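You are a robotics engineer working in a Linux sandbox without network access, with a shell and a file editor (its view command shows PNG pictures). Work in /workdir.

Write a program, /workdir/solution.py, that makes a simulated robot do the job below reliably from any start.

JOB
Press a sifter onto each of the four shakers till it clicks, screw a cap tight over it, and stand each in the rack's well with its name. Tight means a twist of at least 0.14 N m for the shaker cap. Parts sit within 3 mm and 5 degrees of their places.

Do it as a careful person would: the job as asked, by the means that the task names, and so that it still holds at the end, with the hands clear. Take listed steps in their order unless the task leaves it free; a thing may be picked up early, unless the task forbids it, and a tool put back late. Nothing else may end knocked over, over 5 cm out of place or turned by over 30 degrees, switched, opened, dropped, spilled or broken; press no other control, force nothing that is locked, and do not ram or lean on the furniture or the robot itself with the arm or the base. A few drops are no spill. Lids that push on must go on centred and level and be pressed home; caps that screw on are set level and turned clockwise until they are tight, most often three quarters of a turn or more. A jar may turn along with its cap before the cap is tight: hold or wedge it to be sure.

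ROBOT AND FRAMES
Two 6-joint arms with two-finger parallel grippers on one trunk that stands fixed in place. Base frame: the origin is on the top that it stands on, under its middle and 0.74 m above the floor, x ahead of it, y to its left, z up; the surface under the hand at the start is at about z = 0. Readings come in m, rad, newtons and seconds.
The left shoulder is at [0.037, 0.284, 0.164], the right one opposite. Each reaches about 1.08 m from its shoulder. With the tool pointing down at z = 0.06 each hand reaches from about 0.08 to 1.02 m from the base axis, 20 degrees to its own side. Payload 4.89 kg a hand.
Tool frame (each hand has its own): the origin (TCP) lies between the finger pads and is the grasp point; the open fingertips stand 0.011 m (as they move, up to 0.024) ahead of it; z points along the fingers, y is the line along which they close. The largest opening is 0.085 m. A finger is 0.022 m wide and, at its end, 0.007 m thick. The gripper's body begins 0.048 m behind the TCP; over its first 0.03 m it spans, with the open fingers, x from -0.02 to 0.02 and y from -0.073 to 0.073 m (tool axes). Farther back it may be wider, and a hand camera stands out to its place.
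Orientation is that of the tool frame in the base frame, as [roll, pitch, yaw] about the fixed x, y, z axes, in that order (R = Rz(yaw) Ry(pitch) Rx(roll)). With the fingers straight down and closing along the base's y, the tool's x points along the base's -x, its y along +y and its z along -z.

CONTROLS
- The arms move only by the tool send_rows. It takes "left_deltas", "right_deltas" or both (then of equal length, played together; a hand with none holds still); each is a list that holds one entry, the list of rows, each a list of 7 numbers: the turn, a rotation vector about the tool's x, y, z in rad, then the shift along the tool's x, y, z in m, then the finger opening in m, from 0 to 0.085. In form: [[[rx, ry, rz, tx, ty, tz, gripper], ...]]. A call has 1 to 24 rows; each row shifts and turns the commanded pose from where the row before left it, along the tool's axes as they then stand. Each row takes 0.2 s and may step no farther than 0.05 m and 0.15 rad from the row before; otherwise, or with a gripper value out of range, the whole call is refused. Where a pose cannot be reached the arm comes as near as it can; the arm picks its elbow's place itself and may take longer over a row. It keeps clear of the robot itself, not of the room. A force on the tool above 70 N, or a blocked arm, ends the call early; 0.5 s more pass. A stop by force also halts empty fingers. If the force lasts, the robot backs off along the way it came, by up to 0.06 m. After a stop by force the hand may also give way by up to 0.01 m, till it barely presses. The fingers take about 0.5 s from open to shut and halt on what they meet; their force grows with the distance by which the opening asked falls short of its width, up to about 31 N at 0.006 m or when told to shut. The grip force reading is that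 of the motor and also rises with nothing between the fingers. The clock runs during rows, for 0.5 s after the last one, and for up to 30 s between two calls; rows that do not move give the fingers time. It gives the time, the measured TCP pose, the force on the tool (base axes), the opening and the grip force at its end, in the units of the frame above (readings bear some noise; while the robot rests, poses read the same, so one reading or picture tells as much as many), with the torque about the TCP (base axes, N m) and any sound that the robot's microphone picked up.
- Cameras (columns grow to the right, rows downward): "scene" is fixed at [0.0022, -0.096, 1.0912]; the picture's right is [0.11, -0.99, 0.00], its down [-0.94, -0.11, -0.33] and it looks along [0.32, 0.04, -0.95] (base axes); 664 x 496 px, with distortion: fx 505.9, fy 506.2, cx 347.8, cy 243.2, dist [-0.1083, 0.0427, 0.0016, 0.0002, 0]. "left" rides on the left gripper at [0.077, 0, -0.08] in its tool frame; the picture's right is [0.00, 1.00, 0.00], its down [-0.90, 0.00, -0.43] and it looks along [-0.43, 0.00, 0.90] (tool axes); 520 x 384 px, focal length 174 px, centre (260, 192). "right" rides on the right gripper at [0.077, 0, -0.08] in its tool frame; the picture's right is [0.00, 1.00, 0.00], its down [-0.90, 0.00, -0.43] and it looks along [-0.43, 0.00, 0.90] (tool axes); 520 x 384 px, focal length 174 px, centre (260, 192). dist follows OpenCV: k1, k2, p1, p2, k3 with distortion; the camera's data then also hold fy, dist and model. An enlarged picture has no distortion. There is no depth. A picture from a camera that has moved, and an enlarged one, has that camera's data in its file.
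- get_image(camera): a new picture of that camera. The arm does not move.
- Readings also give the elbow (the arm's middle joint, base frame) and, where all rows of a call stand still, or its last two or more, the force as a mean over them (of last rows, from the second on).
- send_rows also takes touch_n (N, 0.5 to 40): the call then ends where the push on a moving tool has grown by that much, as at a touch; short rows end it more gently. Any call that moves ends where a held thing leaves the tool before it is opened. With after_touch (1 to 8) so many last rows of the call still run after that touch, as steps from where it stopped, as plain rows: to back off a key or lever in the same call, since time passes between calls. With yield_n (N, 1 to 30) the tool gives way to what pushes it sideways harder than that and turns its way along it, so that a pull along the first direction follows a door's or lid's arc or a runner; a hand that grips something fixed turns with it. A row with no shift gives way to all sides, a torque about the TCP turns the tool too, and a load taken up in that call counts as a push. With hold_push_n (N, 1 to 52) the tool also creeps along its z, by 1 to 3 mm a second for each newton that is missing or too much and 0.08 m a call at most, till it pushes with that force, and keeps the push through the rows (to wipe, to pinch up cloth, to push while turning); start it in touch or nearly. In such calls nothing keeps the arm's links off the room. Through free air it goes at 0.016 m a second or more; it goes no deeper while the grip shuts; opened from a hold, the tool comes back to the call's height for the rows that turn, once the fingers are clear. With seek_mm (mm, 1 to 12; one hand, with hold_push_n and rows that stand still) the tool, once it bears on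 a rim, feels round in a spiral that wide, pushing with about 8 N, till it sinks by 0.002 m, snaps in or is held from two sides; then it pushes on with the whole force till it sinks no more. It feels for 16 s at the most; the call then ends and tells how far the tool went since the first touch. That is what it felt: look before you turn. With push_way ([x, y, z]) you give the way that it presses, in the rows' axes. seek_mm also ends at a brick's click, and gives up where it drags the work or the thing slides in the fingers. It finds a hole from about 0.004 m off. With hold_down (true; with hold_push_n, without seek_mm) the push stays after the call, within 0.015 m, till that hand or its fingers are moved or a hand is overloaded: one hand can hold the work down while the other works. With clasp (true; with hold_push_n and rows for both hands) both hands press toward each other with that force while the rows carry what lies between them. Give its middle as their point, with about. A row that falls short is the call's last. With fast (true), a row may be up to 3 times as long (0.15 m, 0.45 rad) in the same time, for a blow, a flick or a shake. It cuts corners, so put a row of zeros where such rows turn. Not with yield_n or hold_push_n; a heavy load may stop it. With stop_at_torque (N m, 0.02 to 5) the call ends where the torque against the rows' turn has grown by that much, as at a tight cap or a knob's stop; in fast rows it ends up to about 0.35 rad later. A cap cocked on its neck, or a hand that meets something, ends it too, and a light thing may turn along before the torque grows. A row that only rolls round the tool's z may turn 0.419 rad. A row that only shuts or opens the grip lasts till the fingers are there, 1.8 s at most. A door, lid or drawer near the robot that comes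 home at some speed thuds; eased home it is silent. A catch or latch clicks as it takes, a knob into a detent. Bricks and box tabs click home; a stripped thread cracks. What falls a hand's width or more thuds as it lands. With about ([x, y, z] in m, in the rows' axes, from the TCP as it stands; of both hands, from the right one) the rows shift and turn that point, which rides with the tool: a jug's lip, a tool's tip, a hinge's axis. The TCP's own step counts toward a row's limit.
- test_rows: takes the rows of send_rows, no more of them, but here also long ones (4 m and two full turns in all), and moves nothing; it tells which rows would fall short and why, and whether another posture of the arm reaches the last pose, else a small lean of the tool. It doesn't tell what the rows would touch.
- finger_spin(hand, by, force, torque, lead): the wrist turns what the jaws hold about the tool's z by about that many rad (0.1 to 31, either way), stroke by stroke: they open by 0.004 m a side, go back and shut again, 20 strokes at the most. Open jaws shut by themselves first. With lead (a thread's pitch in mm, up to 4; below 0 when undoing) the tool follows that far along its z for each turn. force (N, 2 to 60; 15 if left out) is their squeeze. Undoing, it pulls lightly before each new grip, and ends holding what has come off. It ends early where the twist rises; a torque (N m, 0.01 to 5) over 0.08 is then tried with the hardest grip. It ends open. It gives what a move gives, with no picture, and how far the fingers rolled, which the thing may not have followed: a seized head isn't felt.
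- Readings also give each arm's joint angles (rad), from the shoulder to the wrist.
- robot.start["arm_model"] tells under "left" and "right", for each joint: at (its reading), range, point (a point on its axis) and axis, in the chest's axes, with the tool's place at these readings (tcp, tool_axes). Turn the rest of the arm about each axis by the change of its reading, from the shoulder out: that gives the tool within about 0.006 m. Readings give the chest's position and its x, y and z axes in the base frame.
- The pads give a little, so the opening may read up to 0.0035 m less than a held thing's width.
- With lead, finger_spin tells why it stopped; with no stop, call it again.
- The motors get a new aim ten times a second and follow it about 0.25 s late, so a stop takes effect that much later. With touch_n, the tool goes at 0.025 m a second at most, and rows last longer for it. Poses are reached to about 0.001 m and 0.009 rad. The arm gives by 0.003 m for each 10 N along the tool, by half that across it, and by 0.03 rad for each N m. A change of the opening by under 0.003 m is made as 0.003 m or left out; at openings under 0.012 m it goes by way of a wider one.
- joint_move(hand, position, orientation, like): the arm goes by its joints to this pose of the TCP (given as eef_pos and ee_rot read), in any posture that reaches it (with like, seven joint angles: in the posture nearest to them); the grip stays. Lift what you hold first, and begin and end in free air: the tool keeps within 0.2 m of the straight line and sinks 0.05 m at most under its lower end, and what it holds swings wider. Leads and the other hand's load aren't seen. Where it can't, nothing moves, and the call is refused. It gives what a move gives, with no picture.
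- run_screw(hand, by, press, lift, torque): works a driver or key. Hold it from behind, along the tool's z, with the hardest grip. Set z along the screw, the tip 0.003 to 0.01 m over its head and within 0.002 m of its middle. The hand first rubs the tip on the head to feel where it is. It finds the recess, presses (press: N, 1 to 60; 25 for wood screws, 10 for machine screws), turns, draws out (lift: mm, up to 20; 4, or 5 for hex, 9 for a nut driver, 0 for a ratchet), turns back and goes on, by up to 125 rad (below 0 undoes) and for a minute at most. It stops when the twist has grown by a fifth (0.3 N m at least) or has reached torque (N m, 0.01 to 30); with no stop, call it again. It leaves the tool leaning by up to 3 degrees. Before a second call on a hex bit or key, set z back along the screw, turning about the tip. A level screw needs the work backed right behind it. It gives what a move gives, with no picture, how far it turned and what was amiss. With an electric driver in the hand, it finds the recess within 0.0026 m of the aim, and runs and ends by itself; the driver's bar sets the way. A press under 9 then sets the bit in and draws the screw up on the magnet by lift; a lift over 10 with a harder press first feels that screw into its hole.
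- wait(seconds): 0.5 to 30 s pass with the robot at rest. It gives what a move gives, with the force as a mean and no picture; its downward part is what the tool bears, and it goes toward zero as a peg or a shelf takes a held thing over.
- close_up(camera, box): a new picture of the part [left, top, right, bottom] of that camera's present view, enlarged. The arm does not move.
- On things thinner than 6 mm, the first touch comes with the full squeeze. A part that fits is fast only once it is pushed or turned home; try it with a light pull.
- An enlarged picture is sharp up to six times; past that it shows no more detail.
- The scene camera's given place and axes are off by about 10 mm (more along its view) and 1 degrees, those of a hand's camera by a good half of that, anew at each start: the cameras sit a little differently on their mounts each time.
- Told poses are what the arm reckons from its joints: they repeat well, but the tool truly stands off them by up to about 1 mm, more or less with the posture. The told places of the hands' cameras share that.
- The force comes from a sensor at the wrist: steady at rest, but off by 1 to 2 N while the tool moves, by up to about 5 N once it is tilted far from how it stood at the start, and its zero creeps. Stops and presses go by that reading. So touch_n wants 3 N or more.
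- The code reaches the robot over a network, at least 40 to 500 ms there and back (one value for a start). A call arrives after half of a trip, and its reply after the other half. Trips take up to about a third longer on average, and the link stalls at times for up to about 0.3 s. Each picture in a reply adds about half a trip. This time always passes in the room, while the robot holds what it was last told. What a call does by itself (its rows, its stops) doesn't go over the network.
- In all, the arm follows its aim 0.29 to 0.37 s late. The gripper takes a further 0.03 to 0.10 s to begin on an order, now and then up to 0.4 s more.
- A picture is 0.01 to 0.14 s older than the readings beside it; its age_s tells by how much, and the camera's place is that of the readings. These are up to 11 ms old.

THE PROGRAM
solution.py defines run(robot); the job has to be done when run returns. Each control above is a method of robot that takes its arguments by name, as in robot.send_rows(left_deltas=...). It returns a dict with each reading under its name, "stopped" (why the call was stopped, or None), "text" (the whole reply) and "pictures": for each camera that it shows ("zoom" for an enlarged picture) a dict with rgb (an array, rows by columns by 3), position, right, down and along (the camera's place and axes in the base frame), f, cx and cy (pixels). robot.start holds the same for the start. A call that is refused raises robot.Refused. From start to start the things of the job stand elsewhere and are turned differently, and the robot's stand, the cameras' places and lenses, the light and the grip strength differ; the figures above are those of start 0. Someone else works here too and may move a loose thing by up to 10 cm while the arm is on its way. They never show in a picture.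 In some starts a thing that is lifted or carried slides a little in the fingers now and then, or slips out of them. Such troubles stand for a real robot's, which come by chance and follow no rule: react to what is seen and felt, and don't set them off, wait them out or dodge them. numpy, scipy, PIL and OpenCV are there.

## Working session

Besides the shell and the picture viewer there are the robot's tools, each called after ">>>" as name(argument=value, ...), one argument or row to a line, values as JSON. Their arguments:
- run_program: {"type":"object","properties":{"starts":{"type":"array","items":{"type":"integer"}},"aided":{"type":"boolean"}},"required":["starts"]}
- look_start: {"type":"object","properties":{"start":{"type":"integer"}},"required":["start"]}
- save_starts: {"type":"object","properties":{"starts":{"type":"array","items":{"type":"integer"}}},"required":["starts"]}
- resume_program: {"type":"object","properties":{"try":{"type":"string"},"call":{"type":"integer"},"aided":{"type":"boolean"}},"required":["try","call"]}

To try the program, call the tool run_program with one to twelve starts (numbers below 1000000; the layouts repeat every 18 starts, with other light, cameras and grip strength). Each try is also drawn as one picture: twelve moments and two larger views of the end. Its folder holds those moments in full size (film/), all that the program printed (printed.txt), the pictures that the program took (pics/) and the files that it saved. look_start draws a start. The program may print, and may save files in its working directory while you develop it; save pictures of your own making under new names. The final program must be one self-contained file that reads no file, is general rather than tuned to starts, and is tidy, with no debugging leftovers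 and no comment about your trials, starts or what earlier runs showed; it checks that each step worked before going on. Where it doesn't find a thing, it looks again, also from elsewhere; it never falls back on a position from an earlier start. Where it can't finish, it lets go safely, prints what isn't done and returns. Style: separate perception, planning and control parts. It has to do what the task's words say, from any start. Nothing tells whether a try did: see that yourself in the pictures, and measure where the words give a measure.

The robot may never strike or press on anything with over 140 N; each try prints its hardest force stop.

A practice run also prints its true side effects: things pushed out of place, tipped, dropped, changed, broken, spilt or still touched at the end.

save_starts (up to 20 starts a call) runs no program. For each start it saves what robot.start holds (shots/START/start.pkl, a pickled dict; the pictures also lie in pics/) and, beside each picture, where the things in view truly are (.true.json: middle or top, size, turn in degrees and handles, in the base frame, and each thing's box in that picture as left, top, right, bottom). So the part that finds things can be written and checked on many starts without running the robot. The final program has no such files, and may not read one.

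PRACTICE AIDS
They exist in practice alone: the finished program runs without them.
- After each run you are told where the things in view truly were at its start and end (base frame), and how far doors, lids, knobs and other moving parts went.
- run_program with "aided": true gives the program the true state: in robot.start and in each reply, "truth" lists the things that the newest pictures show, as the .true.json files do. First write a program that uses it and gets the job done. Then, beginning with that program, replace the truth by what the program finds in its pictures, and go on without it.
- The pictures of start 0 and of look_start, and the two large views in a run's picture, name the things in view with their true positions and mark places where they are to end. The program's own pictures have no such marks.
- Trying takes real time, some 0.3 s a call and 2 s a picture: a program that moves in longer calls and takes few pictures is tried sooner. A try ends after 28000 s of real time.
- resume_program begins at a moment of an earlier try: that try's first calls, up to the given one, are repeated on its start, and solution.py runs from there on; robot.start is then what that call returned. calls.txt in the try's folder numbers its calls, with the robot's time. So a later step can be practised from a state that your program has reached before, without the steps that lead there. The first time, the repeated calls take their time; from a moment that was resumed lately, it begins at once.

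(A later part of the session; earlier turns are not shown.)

```bash
cd /workdir; cat dev/p4_control.py dev/p4b_eyes.py
```

```text
# ============================================================================
# Control
# ============================================================================

ROW_SHIFT = 0.049
ROW_TURN = 0.148
ROW_ROLL = 0.41
TOUCH = 4.0
GUARD = 6.0
GIVE = 0.0003


class Trouble(Exception):
    """A step did not work out; the job looks again and retries."""


class NoWay(Trouble):
    """The planner knows no free way; nothing has moved."""


class Link:
    """The line to the robot: keeps the last readings and what was heard."""

    def __init__(self, robot):
        self.robot, self.last, self.sounds = robot, robot.start, []

    def call(self, control, **arguments):
        try:
            reply = getattr(self.robot, control)(**arguments)
        except self.robot.Refused as refusal:
            raise Trouble(f"a call was refused: {refusal}") from refusal
        if "left_eef_pos" in reply:
            self.last = reply
        self.sounds += [line for line in reply["text"].splitlines() if line.startswith("heard")]
        return reply


class Arm:
    """One arm: its last readings and its moves.

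    held: the part in the fingers, in the tool frame.
    retreat: while the tool is down among the things, the place to which it can go straight back.
    """

    def __init__(self, link, side):
        self.link, self.side = link, side
        self.opening, self.held, self.retreat = FULL_OPEN, None, None

    def reading(self, name):
        return np.array(self.link.last[f"{self.side}_{name}"], float)

    @property
    def pose(self):
        return frame(Rotation.from_euler("xyz", self.reading("ee_rot")).as_matrix(), self.reading("eef_pos"))

    @property
    def joints(self):
        return np.delete(self.reading("joint angles"), 2)

    @property
    def gap(self):
        return float(self.reading("finger_gap"))

    @property
    def wrench(self):
        return np.array([self.reading("ft_force"), self.reading("wrist_torque")])

    @property
    def wound(self):
        """How far the wrist is turned clockwise from its middle."""
        return self.joints[5] * (1 if self.side == "right" else -1)

    @property
    def load(self):
        """The held part in the base frame."""
        return self.held.moved(self.pose)

    @property
    def stance(self):
        return Stance(self.side, self.joints, self.gap, self.held)

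    def row(self, spin=(0, 0, 0), shift=(0, 0, 0)):
        return [float(value) for value in (*spin, *shift, self.opening)]

    def rows_through(self, poses, step):
        """Rows from the present pose through the given ones; they start and end gently."""
        rows, last = [], self.pose
        for index, pose in enumerate(poses):
            if index + 1 < len(poses):
                leap = np.linalg.inv(last) @ poses[index + 1]
                ease = min(1.0, 0.5 + 0.25 * len(rows))
                if (np.linalg.norm(leap[:3, 3]) < step * ease
                        and np.linalg.norm(turn_vector(leap[:3, :3])) < 0.98 * ROW_TURN * ease):
                    continue
            for stop in between(last, pose, min(ROW_SHIFT, 1.1 * step), ROW_TURN):
                change = np.linalg.inv(last) @ stop
                rows.append(self.row(turn_vector(change[:3, :3]), change[:3, 3]))
                last = stop
        return rows

    def send(self, rows, **options):
        """Play rows; gives why they were stopped, or None."""
        for first in range(0, len(rows), 24):
            stopped = self.link.call("send_rows", **{f"{self.side}_deltas": [rows[first:first + 24]]}, **options)["stopped"]
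            if self.held and not self.spans(self.held):
                lost, self.held = self.held, None
                raise Trouble(f"the {lost.label} slipped out of the {self.side} hand")
            if stopped:
                return stopped
        return None

    def rest(self, count, **options):
        return self.send([self.row()] * count, **options)

    def miss(self, target):
        pose = self.pose
        return np.linalg.norm(pose[:3, 3] - target[:3, 3]), np.linalg.norm(turn_vector(pose[:3, :3].T @ target[:3, :3]))

    def follow(self, poses, step=0.045, **options):
        target = poses[-1]
        for _ in range(2):
            stopped = self.send(self.rows_through(poses, step), **options)
            distance, angle = self.miss(target)
            if not stopped and distance < 0.004 and angle < 0.05:
                return
            if stopped or distance > 0.02 or angle > 0.1:
                break
            poses = [target]
        raise Trouble(f"the {self.side} arm did not arrive ({stopped or 'it fell short'})")

    def line(self, target, step=0.03, **options):
        self.follow(between(self.pose, target, 0.005, 0.03), step, **options)

    def settle(self, target):
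        """Go straight to a pose and take out what error remains."""
        for _ in range(3):
            distance, angle = self.miss(target)
            if distance < 0.0004 and angle < 0.008:
                break
            self.line(target)

    def shift(self, shift):
        """A row that shifts the tool along the base axes."""
        return self.row(shift=shift @ self.pose[:3, :3])

    def bring(self, foot):
        """Hold the part upright with its foot exactly at a point.

        The joints stick on very small steps, so each correction goes by way of the same small loop.
        """
        aside = np.array([0.002, 0.002, 0.0])
        self.line(posing(self.pose, self.held, self.held.standing(foot)))
        for _ in range(4):
            error = foot - self.load.foot
            if np.linalg.norm(error[:2]) < 0.0003:
                break
            self.send([self.shift(step) for step in (error + aside + 0.003 * UP, -aside, -0.002 * UP, -0.001 * UP)])

    def touch(self, depth, step=0.001):
        """Go slowly down by a depth at most; True if something was met on the way."""
        return bool(self.send([self.shift(-step * UP)] * math.ceil(depth / step), touch_n=TOUCH))

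    def borne_side(self, free):
        """The level direction from the held part's middle toward where it bears on something under it."""
        self.send([self.shift(-0.0015 * UP), self.row(), self.row()])
        force, torque = self.wrench - free
        torque -= np.cross(self.load.foot - self.pose[:3, 3], force)
        return unit(np.cross(force, torque) * [1, 1, 0] + 1e-9)

    def ease_off(self):
        """Rise till the tool no longer presses down."""
        self.send([self.shift(UP * GIVE * max(self.wrench[0, 2] - 2, 0) / 2)] * 2)

    def roll(self, angle):
        count = math.ceil(abs(angle) / ROW_ROLL)
        if count and self.send([self.row(UP * angle / count)] * count):
            raise Trouble(f"the {self.side} wrist was blocked")

    def screw(self, angle, lead=0.0, **options):
        """Turn the held part clockwise about its own axis, and advance by the lead for each turn."""
        count, inward = math.ceil(angle / ROW_TURN), -self.held.axis
        step = inward * angle / count
        return self.send([self.row(step, step * lead / math.tau)] * count, about=self.held.top.tolist(), **options)

    def spans(self, part):
        return -0.005 < self.gap - 2 * part.radius < 0.002

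    def grip(self, opening):
        if opening != self.opening:
            self.opening = opening
            self.rest(1)

    def seize(self, part):
        """Shut the fingers on a part; they centre it between them."""
        self.grip(0.0)
        if not self.spans(part):
            raise Trouble(f"the {self.side} hand missed the {part.label}")
        held = part.moved(np.linalg.inv(self.pose))
        if held.kind != "shaker" and held.axis[2] > 0:
            held = held.reversed()
        self.held = replace(held, centre=held.centre * [1, 0, 1], axis=unit(held.axis * [1, 0, 1]))

    def release(self):
        """Open the fingers a little; gives the part as it was left."""
        part, self.held = self.load, None
        self.grip(2 * part.radius + RELEASE)
        return part

    def back_out(self):
        if self.retreat is not None:
            self.line(frame(self.pose[:3, :3], self.retreat))
            self.retreat = None


class Mover:
    """Moves the two arms about above the things."""

    def __init__(self, link, planner):
        self.planner = planner
        self.arms = {side: Arm(link, side) for side in SIDES}

    def other(self, arm):
        return self.arms[SIDES[arm.side == "left"]]

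    def travel(self, arm, pose):
        arm.back_out()
        distance, angle = arm.miss(pose)
        if distance > 0.002 or angle > 0.01:
            path = self.planner.route(arm.stance, self.planner.solve(arm.side, pose)[0], self.other(arm).stance)
            if path is None:
                raise NoWay(f"the {arm.side} arm has no free way")
            arm.follow(path)

    def park(self, arm):
        self.travel(arm, parking(arm.side))

    def park_both(self):
        first, second = self.arms.values()
        with contextlib.suppress(NoWay):
            self.park(first)
        self.park(second)
        self.park(first)

    def go(self, arm, pose):
        """Take one arm to a pose, with the other one out of its way."""
        self.park(self.other(arm))
        self.travel(arm, pose)

    def enter(self, arm, entry):
        """Go to a pose from which the tool will go down among the things."""
        self.go(arm, entry)
        arm.retreat = entry[:3, 3]


# ============================================================================
# Looking
# ============================================================================

TILES = ((0, 0.05, 0.56, 0.61), (0.44, 0.05, 1, 0.61))
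STATIONS = ((0.45, 0.38, 0.35, 0), (0.32, 0.40, 0.30, 0.3), (0.27, 0.14, 0.30, 0.3), (0.40, 0.12, 0.35, 0))
NOOKS = ((0.25, 0.52), (0.45, 0.5), (0.6, 0.35), (0.4, 0.12), (0.2, 0.08), (0.02, 0.17), (0.17, 0.32))
CLEAR_EDGES = {"shaker": 0.25, "sifter": 0.31, "cap": 0.33, "rack": 0.2}


class Eyes:
    """Takes pictures with the hand cameras and measures single things in them."""

    def __init__(self, link, mover):
        self.link, self.mover, self.world = link, mover, mover.planner.world
        self.cameras = {side: Camera() for side in SIDES}
        self.first = {side: (View(link.last["pictures"][side], self.cameras[side], self.body()), arm.pose)
                      for side, arm in mover.arms.items()}

    def body(self):
        return np.vstack([self.mover.planner.body(arm.stance) for arm in self.mover.arms.values()])

    def shot(self, arm, box, near=False):
        """An enlarged picture; if it is of something near, only the hand can be in the way."""
        reply = self.link.call("close_up", camera=arm.side, box=[round(edge) for edge in box])
        body = self.mover.planner.hand(arm.stance) if near else self.body()
        view = View(reply["pictures"]["zoom"], self.cameras[arm.side], body)
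        if arm.held:
            hide_part([view], arm.load)
        return view

    def tiles(self, arm):
        return [self.shot(arm, np.multiply(tile, np.tile(self.first[arm.side][0].size, 2))) for tile in TILES]

    def zoom(self, arm, point, radius, near=True):
        """An enlarged picture of what lies round a point."""
        view, tool = self.first[arm.side]
        point = apply(tool @ np.linalg.inv(arm.pose), point)
        depth = (point - view.eye) @ view.pose[:3, 2]
        half = view.size * np.clip(view.focal * radius / depth / view.size[1], 1 / 12, 1 / 2)
        corner = np.clip(view.project(point) - half, 0, view.size - 2 * half)
        return self.shot(arm, [*corner, *(corner + 2 * half)], near)

    def sees(self, arm, part):
        """The part as a new picture shows it on the table, near where it was; None if it isn't there."""
        view = self.zoom(arm, part.centre, 0.065 if part.kind == "shaker" else 0.05)
        found, strength = inspect(part, view, self.world)
        return found if strength > CLEAR_EDGES[part.kind] else None

    def check_part(self, arm, part):
        """Measure a part on the table afresh; the world takes the result."""
        found = self.sees(arm, part)
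        if not found:
            raise Trouble(f"the {part.label} is not where it was")
        self.world.replace(part, found)
        return found

    def check_held(self, arm):
        """Measure how the held part sits in the fingers."""
        view = self.zoom(arm, arm.load.centre, 0.055 if arm.held.kind == "shaker" else 0.035)
        view.unmask()
        held, strength = measure_held(arm.held, view, arm.pose)
        if strength < CLEAR_EDGES["shaker"]:
            raise Trouble(f"the {held.label} does not sit well in the fingers")
        arm.held = held

    def check_rack(self, arm):
        """Measure the rack afresh; the shakers in its wells follow."""
        world = self.world
        view = self.zoom(arm, apply(world.rack.pose, UP * RACK[2]), 0.12)
        racked = [part for part in world.of_kind("shaker") if world.in_well(part)]
        for part in world.of_kind("shaker"):
            hide_part([view], part)
        pose, strength = fit(SHAPES["rack"], world.rack.pose, [view], leeway(0.004, spin=0.02), 0.008)
        if strength < CLEAR_EDGES["rack"]:
            raise Trouble("the rack is not where it was")
        world.rack.pose = pose
        for part in racked:
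            world.replace(part, part.standing(world.well(part.name)))


class Survey:
    """Looks over the whole table and fills in the world."""

    def __init__(self, eyes, mover, chooser):
        self.eyes, self.mover, self.chooser, self.world = eyes, mover, chooser, eyes.world
        self.calibrated = False

    def run(self, shakers, thorough):
        views = self.tour([functools.partial(self.from_station, values) for values in STATIONS])
        for camera in self.eyes.cameras.values():
            if camera.wood is None:
                camera.wood = wood_tone([view for view in views if view.camera is camera])
        if not self.read(views, shakers, False) or thorough:
            views += self.tour([functools.partial(self.into_nook, nook) for nook in NOOKS])
            if not self.read(views, shakers, False) or thorough:
                self.read(views, shakers, True)

    def tour(self, looks):
        views = []
        for arm in self.mover.arms.values():
            for look in looks:
                views += look(arm)
            self.mover.park(arm)
        return views

    def reach(self, arm, pose):
        """Go to a pose if there is one and a way leads to it."""
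        try:
            if pose is not None:
                self.mover.go(arm, pose)
        except NoWay:
            return False
        return pose is not None

    def from_station(self, values, arm):
        return self.eyes.tiles(arm) if self.reach(arm, station(arm.side, *values)) else []

    def into_nook(self, nook, arm):
        point = station(arm.side, *nook, 0)[:3, 3]
        pose = self.chooser.viewpoint(arm.stance, point, 0.24)
        return [self.eyes.zoom(arm, point, 0.16, near=False)] if self.reach(arm, pose) else []

    def over_rack(self, yaw, arm):
        point = apply(self.world.rack.pose, UP * RACK[2])
        pose = self.chooser.viewpoint(arm.stance, point, 0.125, yaw + np.array([0, -0.3, 0.3]), [0])
        return [self.eyes.zoom(arm, point, 0.11, near=False)] if self.reach(arm, pose) else []

    def read(self, views, shakers, thorough):
        """Fill in the world from pictures; True if they show all that the job needs."""
        world = self.world
        if not self.read_fixtures(views):
            return False
        if not self.calibrated:
            self.calibrate(views)
            self.read_fixtures(views)
        world.near, world.far, world.right, world.left = find_table(views) or (world.near, world.far, world.right, world.left)
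        world.boards = find_boards(views)
        held = [arm.held for arm in self.mover.arms.values() if arm.held]
        sought = [shaker for shaker in shakers if all(part.name != shaker.name for part in held)]
        world.parts = find_parts(views, world, sought, thorough)
        kinds = [part.kind for part in world.parts + held]
        return kinds.count("shaker") == len(shakers) and all(
            kinds.count(kind) >= sum(kind not in shaker.fitted for shaker in shakers) for kind in RISE)

    def read_fixtures(self, views):
        world = self.world
        for view in views:
            view.unmask()
        leaflet = find_leaflet(views)
        if leaflet:
            world.leaflet = [leaflet]
            for view in views:
                view.hide(leaflet.corners(0.005))
        pose = find_rack(views, world)
        if pose is not None:
            world.rack = Box(fit(SHAPES["rack"], pose, views, leeway(0.005, spin=0.03), 0.01)[0], RACK)
            world.wells = world.wells or name_wells(views, world.rack.pose)
        return pose is not None

    def calibrate(self, views):
        """Find how each camera sits on its mount, from near and far views of the rack."""
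        near = self.tour([functools.partial(self.over_rack, yaw) for yaw in (-2.4, -1.2, 0, 1.2, 2.4)])
        for side, camera in self.eyes.cameras.items():
            misfit = calibrate(camera, [view for view in near + views if view.camera is camera], self.world.rack.pose)
            if misfit > 0.001:
                camera.error = np.zeros(6)
                raise Trouble(f"the {side} camera's pictures of the rack do not agree")
        self.calibrated = True
```

```bash
cd /workdir; cat dev/p3b_choose.py dev/p3_plan.py
```

```text
# Ways to hold an upright part: the fingertips' height above its foot, how far they reach past its axis, and a cost.
HOLDS = {"sifter": [(0.002, 0.004, 0)], "cap": [(0.004, 0.009, 0), (0.007, 0.004, 0.5)],
         "shaker": [(0.033, 0.009, 0), (0.040, 0.004, 0.5)], "capped": [(0.0665, 0.009, 0)]}
LYING_LEANS = (0.7, 0.87, 1.05, 1.2, 1.57, 1.9, 2.2)
DETOUR = 5.0
YAWS = np.arange(24) * math.pi / 12
WIND = 2.85
WORK_SPOT = np.array([0.22, 0.0, 0.0])


def station(side, x, y, z, pitch=0.0, yaw=0.0):
    """A pose for the left hand, or its mirror image for the right one."""
    sign = 1 if side == "left" else -1
    return frame(turn(UP * sign * yaw) @ turn([0, pitch, 0]) @ pointing_down(0), (x, sign * y, z))


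def parking(side):
    return station(side, 0.45, 0.38, 0.35)


def lying_grasps(shaker):
    """Tool poses that grip a lying shaker, with their costs; those that can't stand it up afterwards cost more."""
    tip, poses, costs = fingertip(2 * shaker.radius), [], []
    first, second = across(shaker.axis)
    hand = hand_spheres(2 * shaker.radius + RELEASE)
    for side, roll, lean, back, depth in itertools.product((1, -1), (0, -0.2, 0.2, -0.4, 0.4), LYING_LEANS,
                                                           (0, 0.015), (0.012, 0.006)):
        axes = turn(shaker.axis * roll) @ tool_axes(-math.cos(lean) * shaker.axis - math.sin(lean) * second, side * first)
        poses.append(frame(axes, shaker.centre - back * shaker.axis - axes[:, 2] * (tip - depth)))
        over_foot = (apply(poses[-1], hand[:, :3]) - shaker.foot) @ shaker.axis - hand[:, 3]
        stands = lean < 1.3 and np.min(over_foot - 0.008 * (hand[:, 3] > 0.01)) > 0
        costs.append((1 if stands else DETOUR + 1) + abs(lean - 0.8) + 3 * abs(roll) + 30 * back - 60 * depth)
    return np.array(poses), np.array(costs)


def grasp_poses(part):
    """Tool poses that grip a part across its axis, and what each costs in risk and in further steps."""
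    if not part.lying:
        return top_grasps(part)
    if part.kind == "shaker":
        return lying_grasps(part)
    return map(np.concatenate, zip(top_grasps(part), top_grasps(part.reversed())))


def top_grasps(part):
    tip, poses, costs = fingertip(2 * part.radius), [], []
    first, second = across(part.axis)
    holds = HOLDS["capped" if "cap" in part.fitted else part.kind]
    for yaw, lean, (height, depth, extra) in itertools.product(YAWS, np.arange(-4, 5) * 0.24, holds):
        closing = math.cos(yaw) * first + math.sin(yaw) * second
        axes = tool_axes(turn(closing * lean) @ -part.axis, closing)
        low_side = -np.sign(round(axes[:, 0] @ part.axis, 6))
        corner = np.array([0.011 * low_side, 0, tip])
        aim = np.array([0.006 * low_side * (depth < 0.008), 0, tip - depth])
        poses.append(frame(axes, part.foot + part.axis * (height + axes @ (aim - corner) @ part.axis) - axes @ aim))
        costs.append(1.5 * abs(lean) + extra + (2 if lean and holds is not HOLDS["shaker"] else 0))
    return np.array(poses), np.array(costs)


def standing_poses(held, foot, yaws=YAWS):
    """Tool poses that hold a part upright with its foot at a point."""
    level = aligning(held.axis, UP)
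    return np.array([frame(turn(UP * yaw) @ level, foot - turn(UP * yaw) @ level @ held.foot) for yaw in yaws])


def posing(pose, held, goal):
    """The tool pose nearest to a given one that brings the held part to where the goal is."""
    rotation = aligning(pose[:3, :3] @ held.axis, goal.axis) @ pose[:3, :3]
    return frame(rotation, goal.centre - rotation @ held.centre)


def lying_poses(held, ground):
    """Tool poses that hold a part on its side over a point of the ground, with the fingers closing level."""
    flat = unit(held.axis * [1, 0, 1])
    down = np.cross(flat, [0, 1, 0]) * np.sign(np.cross(flat, [0, 1, 0])[2])
    level = aligning(down, -UP)
    centre = ground + UP * held.radius
    return np.array([frame(turn(UP * yaw) @ level, centre - turn(UP * yaw) @ level @ held.centre) for yaw in YAWS])


@dataclass
class Approach:
    """A pose among the things, and the one above the skyline from which the tool goes straight to it."""

    side: str
    pose: np.ndarray
    entry: np.ndarray
    gap: float
    cost: float


class Chooser:
    """Picks grasps, places, viewpoints and the pose in which the two hands meet.

    failed: tool poses at which a step went wrong; they cost more from then on.
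    """

    def __init__(self, planner):
        self.planner, self.world, self.failed = planner, planner.world, []

    @contextlib.contextmanager
    def trying(self, pose):
        try:
            yield
        except Exception:
            self.failed.append(pose)
            raise

    def parked(self, side):
        return Stance(side, self.planner.solve(side, parking(side))[0], FULL_OPEN)

    def idle(self, side):
        """The other arm, parked."""
        return self.parked(SIDES[side == "left"])

    def ranked(self, arm, poses, costs, ignore, also=()):
        """The poses that have room, with their costs, the cheapest first; also lists further stances to check."""
        joints, other = self.planner.solve(arm.side, poses), self.idle(arm.side)
        room = np.min([self.planner.room(stance, joints, other, ignore) for stance in (arm, *also)], 0)
        travel = np.abs(np.nan_to_num(joints) - arm.joints) @ [0.1, 0.1, 0.1, 0.05, 0.05, 0.04]
        costs = costs + travel + 0.3 * np.maximum(np.abs(np.nan_to_num(joints[:, 5])) - 2.6, 0)
        for pose in self.failed:
            near = np.linalg.norm(poses[:, :3, 3] - pose[:3, 3], axis=1) < 0.03
            alike = np.einsum("nij,ij->n", poses[:, :3, :3], pose[:3, :3]) > 2.7
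            costs = costs + near * (1.0 + alike)
        return [(poses[index], costs[index]) for index in np.argsort(costs) if room[index] >= 0]

    def in_view(self, side, pose, point):
        """Whether the hand camera sees a point past both arms and the pole."""
        sight = np.linspace(apply(pose, CAMERA), point, 12)[None]
        links = self.planner.kinematics[side].forward(self.planner.solve(side, pose))[1][:, :6]
        its_links = self.planner.kinematics[self.idle(side).side].forward(self.idle(side).joints)[1]
        ends = np.concatenate([links, its_links, POLE[None]], 1)
        radii = np.concatenate([Kinematics.LINK_RADII[:6], Kinematics.LINK_RADII, POLE_RADII])
        return (segment_distance(sight, ends) - radii).min() > 0.022

    def viewpoint(self, arm, point, distance, yaws=YAWS, leans=(0, 0.4, 0.8)):
        """A pose above the skyline from which the camera looks at a point, or None."""
        turns = [(turn(heading(toward) * lean) @ pointing_down(yaw), lean) for lean in leans
                 for toward in (YAWS[::3] if lean else [0]) for yaw in yaws]
        poses = np.array([frame(axes, point - axes @ [0.045, 0, distance]) for axes, _ in turns])
        for pose, _ in self.ranked(arm, poses, np.array([lean for _, lean in turns]), ()):
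            free = self.planner.room(arm, self.planner.solve(arm.side, pose), floor=SKYLINE)[0] > 0
            if free and self.in_view(arm.side, pose, point):
                return pose
        return None

    def hover(self, arm, foot, winding):
        """A pose that holds a part upright over a point, with what lies below in view, or None."""
        poses = standing_poses(arm.held, foot)
        wound = np.nan_to_num(self.planner.solve(arm.side, poses)[:, 5]) * self.planner.kinematics[arm.side].mirror[1]
        return next((pose for pose, _ in self.ranked(arm, poses, winding * wound, ())
                     if self.in_view(arm.side, pose, foot * [1, 1, 0.3])), None)

    def grasp(self, part, stances):
        """The best way for one of the arms to take a part, or None."""
        poses, costs = grasp_poses(part)
        options = []
        for stance, (slack, extra) in itertools.product(stances, ((0.022, 0), (0.011, 0.4))):
            arm = stance.but(gap=2 * part.radius + slack, held=None)
            far = 0.8 * np.linalg.norm(part.centre[:2] - self.planner.kinematics[arm.side].base[:2])
            options += [(arm, pose, cost) for pose, cost in
                        self.ranked(arm, poses, costs + extra + far, [part], [arm.but(gap=2 * part.radius)])]
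        for arm, pose, cost in sorted(options, key=lambda option: option[2])[:120]:
            other, held = self.idle(arm.side), part.moved(np.linalg.inv(pose))
            entry = self.planner.way_out(arm, pose, other, [part])
            if (entry is not None and self.in_view(arm.side, entry, part.centre)
                    and self.planner.way_out(arm.but(gap=2 * part.radius, held=held), pose, other, [part]) is not None):
                return Approach(arm.side, pose, entry, arm.gap, cost)
        return None

    def delivery(self, arm, poses, ignore=(), costs=0.0, least=0.02):
        """The best of some poses at which to let go of the held part, or None."""
        opened, other = arm.but(gap=2 * arm.held.radius + RELEASE, held=None), self.idle(arm.side)
        for pose, cost in self.ranked(arm, poses, costs, ignore, [opened])[:12]:
            entry = self.planner.way_out(arm, pose, other, ignore, least)
            if entry is not None and self.planner.way_out(opened, pose, other, ignore) is not None:
                return Approach(arm.side, pose, entry, opened.gap, cost)
        return None

    def can_work_at(self, foot, sides=SIDES, ignore=()):
        """Whether the hands can spin, pointing down, over a shaker that stands level at a point."""
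        if abs(self.world.off_boards(foot)) < RADIUS["shaker"] + 0.013:
            return False
        poses = np.array([frame(pointing_down(yaw), foot + UP * height) for yaw in YAWS[::2] for height in (0.088, 0.2)])
        for side in sides:
            joints = self.planner.solve(side, poses)
            joints = joints[~np.isnan(joints[:, 0])]
            arm = self.parked(side).but(gap=0.06)
            if len(joints) < len(poses) - 2 or self.planner.room(arm, joints, self.idle(side), ignore).min() < 0.002:
                return False
        return True

    def free_spots(self, space):
        """Level places, well apart, with space round them; those near the work spot and with more space first."""
        world = self.world
        spots = np.array([(x, y, 0.0) for x in np.arange(0.12, 0.52, 0.015) for y in np.arange(-0.45, 0.45, 0.015)])
        gaps = [world.rack.outside(spots) + 0.01] + [box.distance(spots) - 0.02 for box in world.leaflet]
        for part in world.parts:
            ends = np.array([[[part.foot, part.top + 1e-4]]]) * [1, 1, 0]
            gaps.append(segment_distance(spots[None], ends)[0, :, 0] - part.radius)
        gaps = np.min(gaps, 0)
        spots[:, 2] = world.ground(spots)
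        costs = np.linalg.norm((spots - WORK_SPOT)[:, :2], axis=1) - 4 * np.minimum(gaps, space + 0.025) + 5 * spots[:, 2]
        good = (gaps > space) & (np.abs(world.off_boards(spots)) > space - 0.015) & world.on_table(spots, 0.08)
        spots = spots[good][np.argsort(costs[good])]
        while len(spots):
            yield spots[0]
            spots = spots[np.linalg.norm(spots - spots[0], axis=1) > 0.025]

    def placings(self, arm, posed, spaces, sides):
        """Ways to set the held part down, in one of some poses, where the given hands can work on it."""
        for space in spaces:
            spots = (spot for spot in self.free_spots(space) if self.can_work_at(spot, sides))
            for spot in itertools.islice(spots, 20):
                if plan := self.delivery(arm, posed(arm.held, spot)):
                    yield plan

    def put_down(self, arm):
        """Where to stand the held part, or None. One that can't be stood up is laid down so that the next grasp can."""
        options = []
        if arm.held.axis[2] < -0.3:
            options += [self.placings(arm, standing_poses, (0.05, 0.04), sides)
                        for sides in ([SIDES] * (arm.held.kind == "shaker") + [[arm.side]])]
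        if abs(arm.held.axis[0]) > 0.5:
            options += [filter(functools.partial(self.stands_next, arm), self.placings(arm, lying_poses, (0.07,), SIDES)),
                        self.placings(arm, lying_poses, (0.07, 0.055), [arm.side])]
        return next(itertools.chain(*options), None)

    def stands_next(self, arm, plan):
        grasp = self.grasp(arm.held.moved(plan.pose), [self.parked(side) for side in SIDES])
        return grasp is not None and grasp.cost < DETOUR

    def side_grips(self, shaker):
        """Level tool poses, camera up, that grip a shaker near its foot."""
        first, second = across(shaker.axis)
        alongs = [math.cos(yaw) * first + math.sin(yaw) * second for yaw in YAWS]
        return np.array([frame(tool_axes(along, np.cross(along, shaker.axis)),
                               shaker.foot + 0.022 * shaker.axis - 0.004 * along) for along in alongs])

    def meeting(self, worker, holder):
        """The worker's pose in the air at which the holder can grip the shaker, and the holder's pose, or None."""
        planner, holder = self.planner, holder.but(gap=2 * worker.held.radius + RELEASE)
        for height, x, y in itertools.product((0.16, 0.2), (0.32, 0.28, 0.36, 0.24), (0, 0.06, -0.06)):
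            poses = standing_poses(worker.held, np.array([x, y, height]))
            joints = planner.solve(worker.side, poses)
            reached = ~np.isnan(joints[:, 0])
            if reached.sum() < len(poses) - 1 or planner.room(worker, joints[reached], floor=SKYLINE).min() < 0:
                continue
            wound = joints[:, 5] * planner.kinematics[worker.side].mirror[1]
            pose = poses[np.nanargmin(np.abs(wound + WIND - 0.3))]
            grips = self.side_grips(worker.held.moved(pose))
            lines = np.array([[shifted(grip, -back * grip[:3, 2]) for back in (0, 0.04, 0.08)] for grip in grips])
            its_joints = planner.solve(holder.side, lines)
            room = np.min([planner.room(holder, its_joints, worker.but(joints=spun, gap=0.06, held=None), floor=SKYLINE)
                           for spun in joints[reached][::2]], 0).reshape(-1, 3).min(1)
            bend = np.sin(np.nan_to_num(its_joints[::3, 4]))
            if room.max() > 0:
                return pose, grips[np.argmax(np.where(room > 0, np.minimum(room, 0.006) + 0.01 * bend, -1))]
        return None

    def handover(self, giver, taker):
        """Level poses in the air at which the two hands face each other and grip a disc crosswise, or None."""
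        planner, part = self.planner, giver.held.reversed()
        opened, taker = (arm.but(gap=2 * part.radius + RELEASE, held=None) for arm in (giver, taker))
        reach = part.foot + part.axis * (HOLDS[part.kind][0][0] + fingertip(2 * part.radius))
        grips = [frame(tool_axes(-part.axis, side * unit(np.cross(part.axis, [0, 1, 0]))), reach) for side in (1, -1)]
        turns = [tool_axes(heading(yaw), turn(heading(yaw) * roll) @ UP) for yaw in YAWS for roll in YAWS[::3]]
        for height, x in itertools.product((0.32, 0.38), (0.3, 0.34, 0.26)):
            poses = np.array([frame(axes, (x, 0, height)) for axes in turns])
            for (pose, _), grip in itertools.product(self.ranked(giver, poses, 0.0, ()), grips):
                joints = planner.solve(giver.side, pose)[0]
                line = np.array([pose @ grip @ frame(position=-back * UP) for back in (0, 0.03, 0.06, 0.09)])
                if min(planner.room(giver, joints, floor=SKYLINE).min(),
                       planner.room(taker, planner.solve(taker.side, line), opened.but(joints=joints), floor=SKYLINE).min()) > 0:
                    return pose, pose @ grip
        return None

# ============================================================================
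# Planning
# ============================================================================

SKYLINE = 0.105
SELF_MARGIN = 0.036
BASE_MARGIN = 0.031
POLE_MARGIN = 0.018
HANDS_MARGIN = 0.012
SHOULDER_UNDERSIDE = 0.085
SHOULDER_SWEEP = 0.21
LINK_SAMPLES = [(link, share) for link, count in ((2, 3), (3, 7), (4, 3), (5, 9), (6, 3), (7, 3), (8, 3))
                for share in np.linspace(0, 1, count)]


def segment_distance(points, ends):
    """Distances from points (n, p, 3) to segments (n or 1, s, 2, 3), as (n, p, s)."""
    start, span = ends[:, None, :, 0], ends[:, None, :, 1] - ends[:, None, :, 0]
    offset = points[:, :, None] - start
    share = np.clip(np.sum(offset * span, -1) / np.sum(span * span, -1), 0, 1)
    return np.linalg.norm(offset - share[..., None] * span, axis=-1)


def part_distance(points, part):
    offset = points - (part.foot + part.top) / 2
    along = offset @ part.axis
    radial = np.linalg.norm(offset - along[..., None] * part.axis, axis=-1) - part.radius
    axial = np.abs(along) - np.linalg.norm(part.top - part.foot) / 2
    return np.hypot(np.maximum(radial, 0), np.maximum(axial, 0)) + np.minimum(np.maximum(radial, axial), 0)


@dataclass
class Stance:
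    """An arm as the planner sees it; held is a part in the tool frame."""

    side: str
    joints: np.ndarray
    gap: float
    held: Part = None

    def but(self, **changes):
        return replace(self, **changes)


class Planner:
    """Collision checks and paths."""

    def __init__(self, kinematics, world):
        self.kinematics, self.world = kinematics, world

    def room(self, arm, joints, other=None, ignore=(), floor=0.0):
        """Room to spare, beyond the margins, for each row of joint angles of one arm."""
        joints = np.atleast_2d(joints)
        result = np.full(len(joints), -1.0)
        low, high = self.swing_range(arm)
        valid = np.flatnonzero((joints[:, 0] >= low) & (joints[:, 0] <= high))
        for chunk in np.array_split(valid, 1 + len(valid) // 400):
            if len(chunk):
                result[chunk] = self._room(arm, joints[chunk], other, ignore, floor)
        return result

    def hinders(self, part, sides=SIDES):
        """Whether a part stands so near an arm's base, and so high, that the shoulder housing can sweep it."""
        return part.top[2] > SHOULDER_UNDERSIDE and any(
            np.linalg.norm((part.top - self.kinematics[side].base)[:2]) < SHOULDER_SWEEP for side in sides)

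    def swing_range(self, arm):
        """How far the arm may swing before its shoulder housing meets a shaker that stands near its base."""
        kinematics, now = self.kinematics[arm.side], arm.joints[0]
        low, high = -math.pi, math.pi
        for part in self.world.parts:
            if self.hinders(part, [arm.side]):
                x, y, _ = (part.top - kinematics.base) * kinematics.mirror
                over, half = math.atan2(-x, y), math.atan2(0.05, math.hypot(x, y))
                if over < now:
                    low = max(low, min(over + half, now - 0.02))
                else:
                    high = min(high, max(over - half, now + 0.02))
        return low, high

    def _room(self, arm, joints, other, ignore, floor):
        world, radii = self.world, Kinematics.LINK_RADII
        poses, links = self.kinematics[arm.side].forward(joints)
        hand = hand_spheres(arm.gap)
        load = arm.held.spheres() if arm.held else np.empty((0, 4))
        link, share = (np.array(column) for column in zip(*LINK_SAMPLES))
        limb = links[:, link, 0] + share[:, None] * (links[:, link, 1] - links[:, link, 0])
        points = np.concatenate([carried(poses, hand), limb, carried(poses, load)], 1)
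        size = np.concatenate([hand[:, 3], radii[link], load[:, 3]])
        is_hand = np.arange(len(size)) < len(hand)
        is_load = np.arange(len(size)) >= len(size) - len(load)
        is_limb = ~is_hand & ~is_load
        fine = size < 0.01
        moving = np.concatenate([np.ones(len(hand), bool), link >= 5, np.ones(len(load), bool)])
        margin = np.where(fine, 0.003, np.where(is_limb, 0.018, 0.007))
        ground = np.where(fine, 0.0, margin) - 0.003 * is_load

        rooms = [points[:, moving, 2] - floor - (size + ground)[moving],
                 world.far - points[..., 0] - size - margin, world.left - points[..., 1] - size - margin]
        rooms += [board.distance(points) - size - ground for board in world.boards]
        for box in world.leaflet:
            rooms.append(box.distance(points) - size - margin - 0.005)
        if world.rack and world.rack not in ignore:
            rooms.append(world.rack.distance(points) - size - margin)
        if floor < SKYLINE:
            rooms += [part_distance(points, part) - size - margin for part in world.parts if part not in ignore]

        def guard(for_hand):
            return size + np.select([is_load, is_hand], [0.012, for_hand], SELF_MARGIN)

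        rooms.append((segment_distance(points, POLE[None]) - POLE_RADII).min(-1) - guard(POLE_MARGIN))
        own = segment_distance(points, links[:, :6]) - radii[:6]
        wrist = np.concatenate([np.zeros(len(hand), bool), link >= 6, np.zeros(len(load), bool)])
        rooms.append((own[:, :, :4].min(-1) - guard(BASE_MARGIN))[:, wrist | ~is_limb])
        rooms.append((own[:, :, 4:].min(-1) - size - 0.02)[:, ~is_limb])
        if other:
            pose, its_links = self.kinematics[other.side].forward(other.joints)
            rooms.append((segment_distance(points, its_links) - radii).min(-1) - guard(SELF_MARGIN))
            its_hand = np.vstack([hand_spheres(other.gap)] + ([other.held.spheres()] if other.held else []))
            apart = np.linalg.norm(points[:, :, None] - carried(pose, its_hand)[:, None], axis=-1) - its_hand[:, 3]
            rooms.append((apart.min(-1) - size - np.where(is_limb, SELF_MARGIN, HANDS_MARGIN))[:, ~is_load])
        return np.min([room.min(1) for room in rooms], axis=0)

    def hand(self, arm):
        """Spheres that cover a hand, with some to spare."""
        hand = hand_spheres(arm.gap)
        return np.column_stack([carried(self.kinematics[arm.side].forward(arm.joints)[0], hand)[0], hand[:, 3] + 0.002])

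    def body(self, arm):
        """Spheres that cover an arm and the pole, with some to spare."""
        links = self.kinematics[arm.side].forward(arm.joints)[1][0]
        spheres = [self.hand(arm), [(*(links[0, 1] + 0.055 * heading(yaw)), 0.028) for yaw in np.arange(12) * math.pi / 6]]
        for (start, end), radius in zip(np.vstack([links[1:], POLE]), np.append(Kinematics.LINK_RADII[1:], POLE_RADII)):
            count = 2 + int(np.linalg.norm(end - start) / 0.03)
            spheres.append(np.column_stack([np.linspace(start, end, count), np.full(count, radius + 0.01)]))
        return np.vstack(spheres)

    def solve(self, side, poses):
        return self.kinematics[side].inverse(poses)

    def line_room(self, arm, start, end, **checks):
        """Least room along a straight move of the tool."""
        joints = self.solve(arm.side, np.concatenate([start[None], between(start, end)]))
        if np.isnan(joints).any() or np.abs(np.diff(joints, axis=0)).max() > 0.4:
            return -1.0
        return self.room(arm, joints, **checks).min()

    def way_out(self, arm, pose, other, ignore=(), least=0.02):
        """The pose above the skyline to which the tool can go straight from this one, or None."""
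        ways = [-pose[:3, 2], unit(UP - pose[:3, 2]), UP]
        for way in ways[::-1] if arm.held else ways:
            if way[2] > 0.3:
                poses = np.array([shifted(pose, way * back) for back in np.arange(least, 0.28, 0.01)])
                free = self.room(arm, self.solve(arm.side, poses), other, floor=SKYLINE) > 0.005
                start = shifted(pose, way * (0.015 if arm.held else 0))
                if free.any() and self.line_room(arm, start, poses[free.argmax()], other=other, ignore=ignore) >= 0:
                    return poses[free.argmax()]
        return None

    def route(self, arm, goal, other, floor=SKYLINE):
        """Tool poses along a free way from the arm's joints to the goal's, or None."""
        kinematics = self.kinematics[arm.side]
        ends = np.array([arm.joints, goal])
        least = min(0.0, self.room(arm, ends, other, floor=floor).min() - 0.002)
        nodes = ends
        for attempt in range(2):
            if attempt:
                vias = self._vias(arm.side, ends)
                nodes = np.vstack([ends, vias[self.room(arm, vias, other, floor=floor) > 0.01]])
            lengths = np.linalg.norm((nodes[:, None] - nodes) * [1, 1, 0.7, 0.3, 0.3, 0.1], axis=-1) + 0.05
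            checked = {}
            while len(checked) < 700:
                cost, previous = dijkstra(lengths, indices=1, return_predecessors=True)
                if not np.isfinite(cost[0]):
                    break
                chain = [0]
                while chain[-1] != 1:
                    chain.append(previous[chain[-1]])
                edges = list(zip(chain, chain[1:]))
                for a, b in edges:
                    if (a, b) not in checked:
                        count = 2 + int(np.abs((nodes[a] - nodes[b]) * [40, 40, 30, 15, 15, 10]).max())
                        checked[a, b] = np.linspace(nodes[a], nodes[b], count)
                        if self.room(arm, checked[a, b], other, floor=floor).min() < least:
                            lengths[a, b] = lengths[b, a] = 0
                            break
                else:
                    return kinematics.forward(np.vstack([checked[edge] for edge in edges]))[0]
        return None

    def _vias(self, side, ends):
        """Postures to pass through: the wrist set as on the direct way, at other reaches and heights."""
        kinematics, vias = self.kinematics[side], []
        for share, swing in ((0, 0), (0.5, 0), (1, 0), (0, 0.4), (1, 0.4), (0, -0.4), (1, -0.4)):
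            joints = ends[0] + share * (ends[1] - ends[0]) + [swing, 0, 0, 0, 0, 0]
            pose = kinematics.forward(joints)[0][0]
            outward = heading(joints[0]) * kinematics.mirror
            reach = (pose[:3, 3] - kinematics.base) @ outward
            for out, height in itertools.product((reach, 0.25, 0.33, 0.42), (pose[2, 3], 0.2, 0.28, 0.36, 0.44)):
                vias.append(shifted(pose, outward * (out - reach) + UP * (height - pose[2, 3])))
        return np.unique(self.solve(side, np.array(vias)).round(3), axis=0)
```

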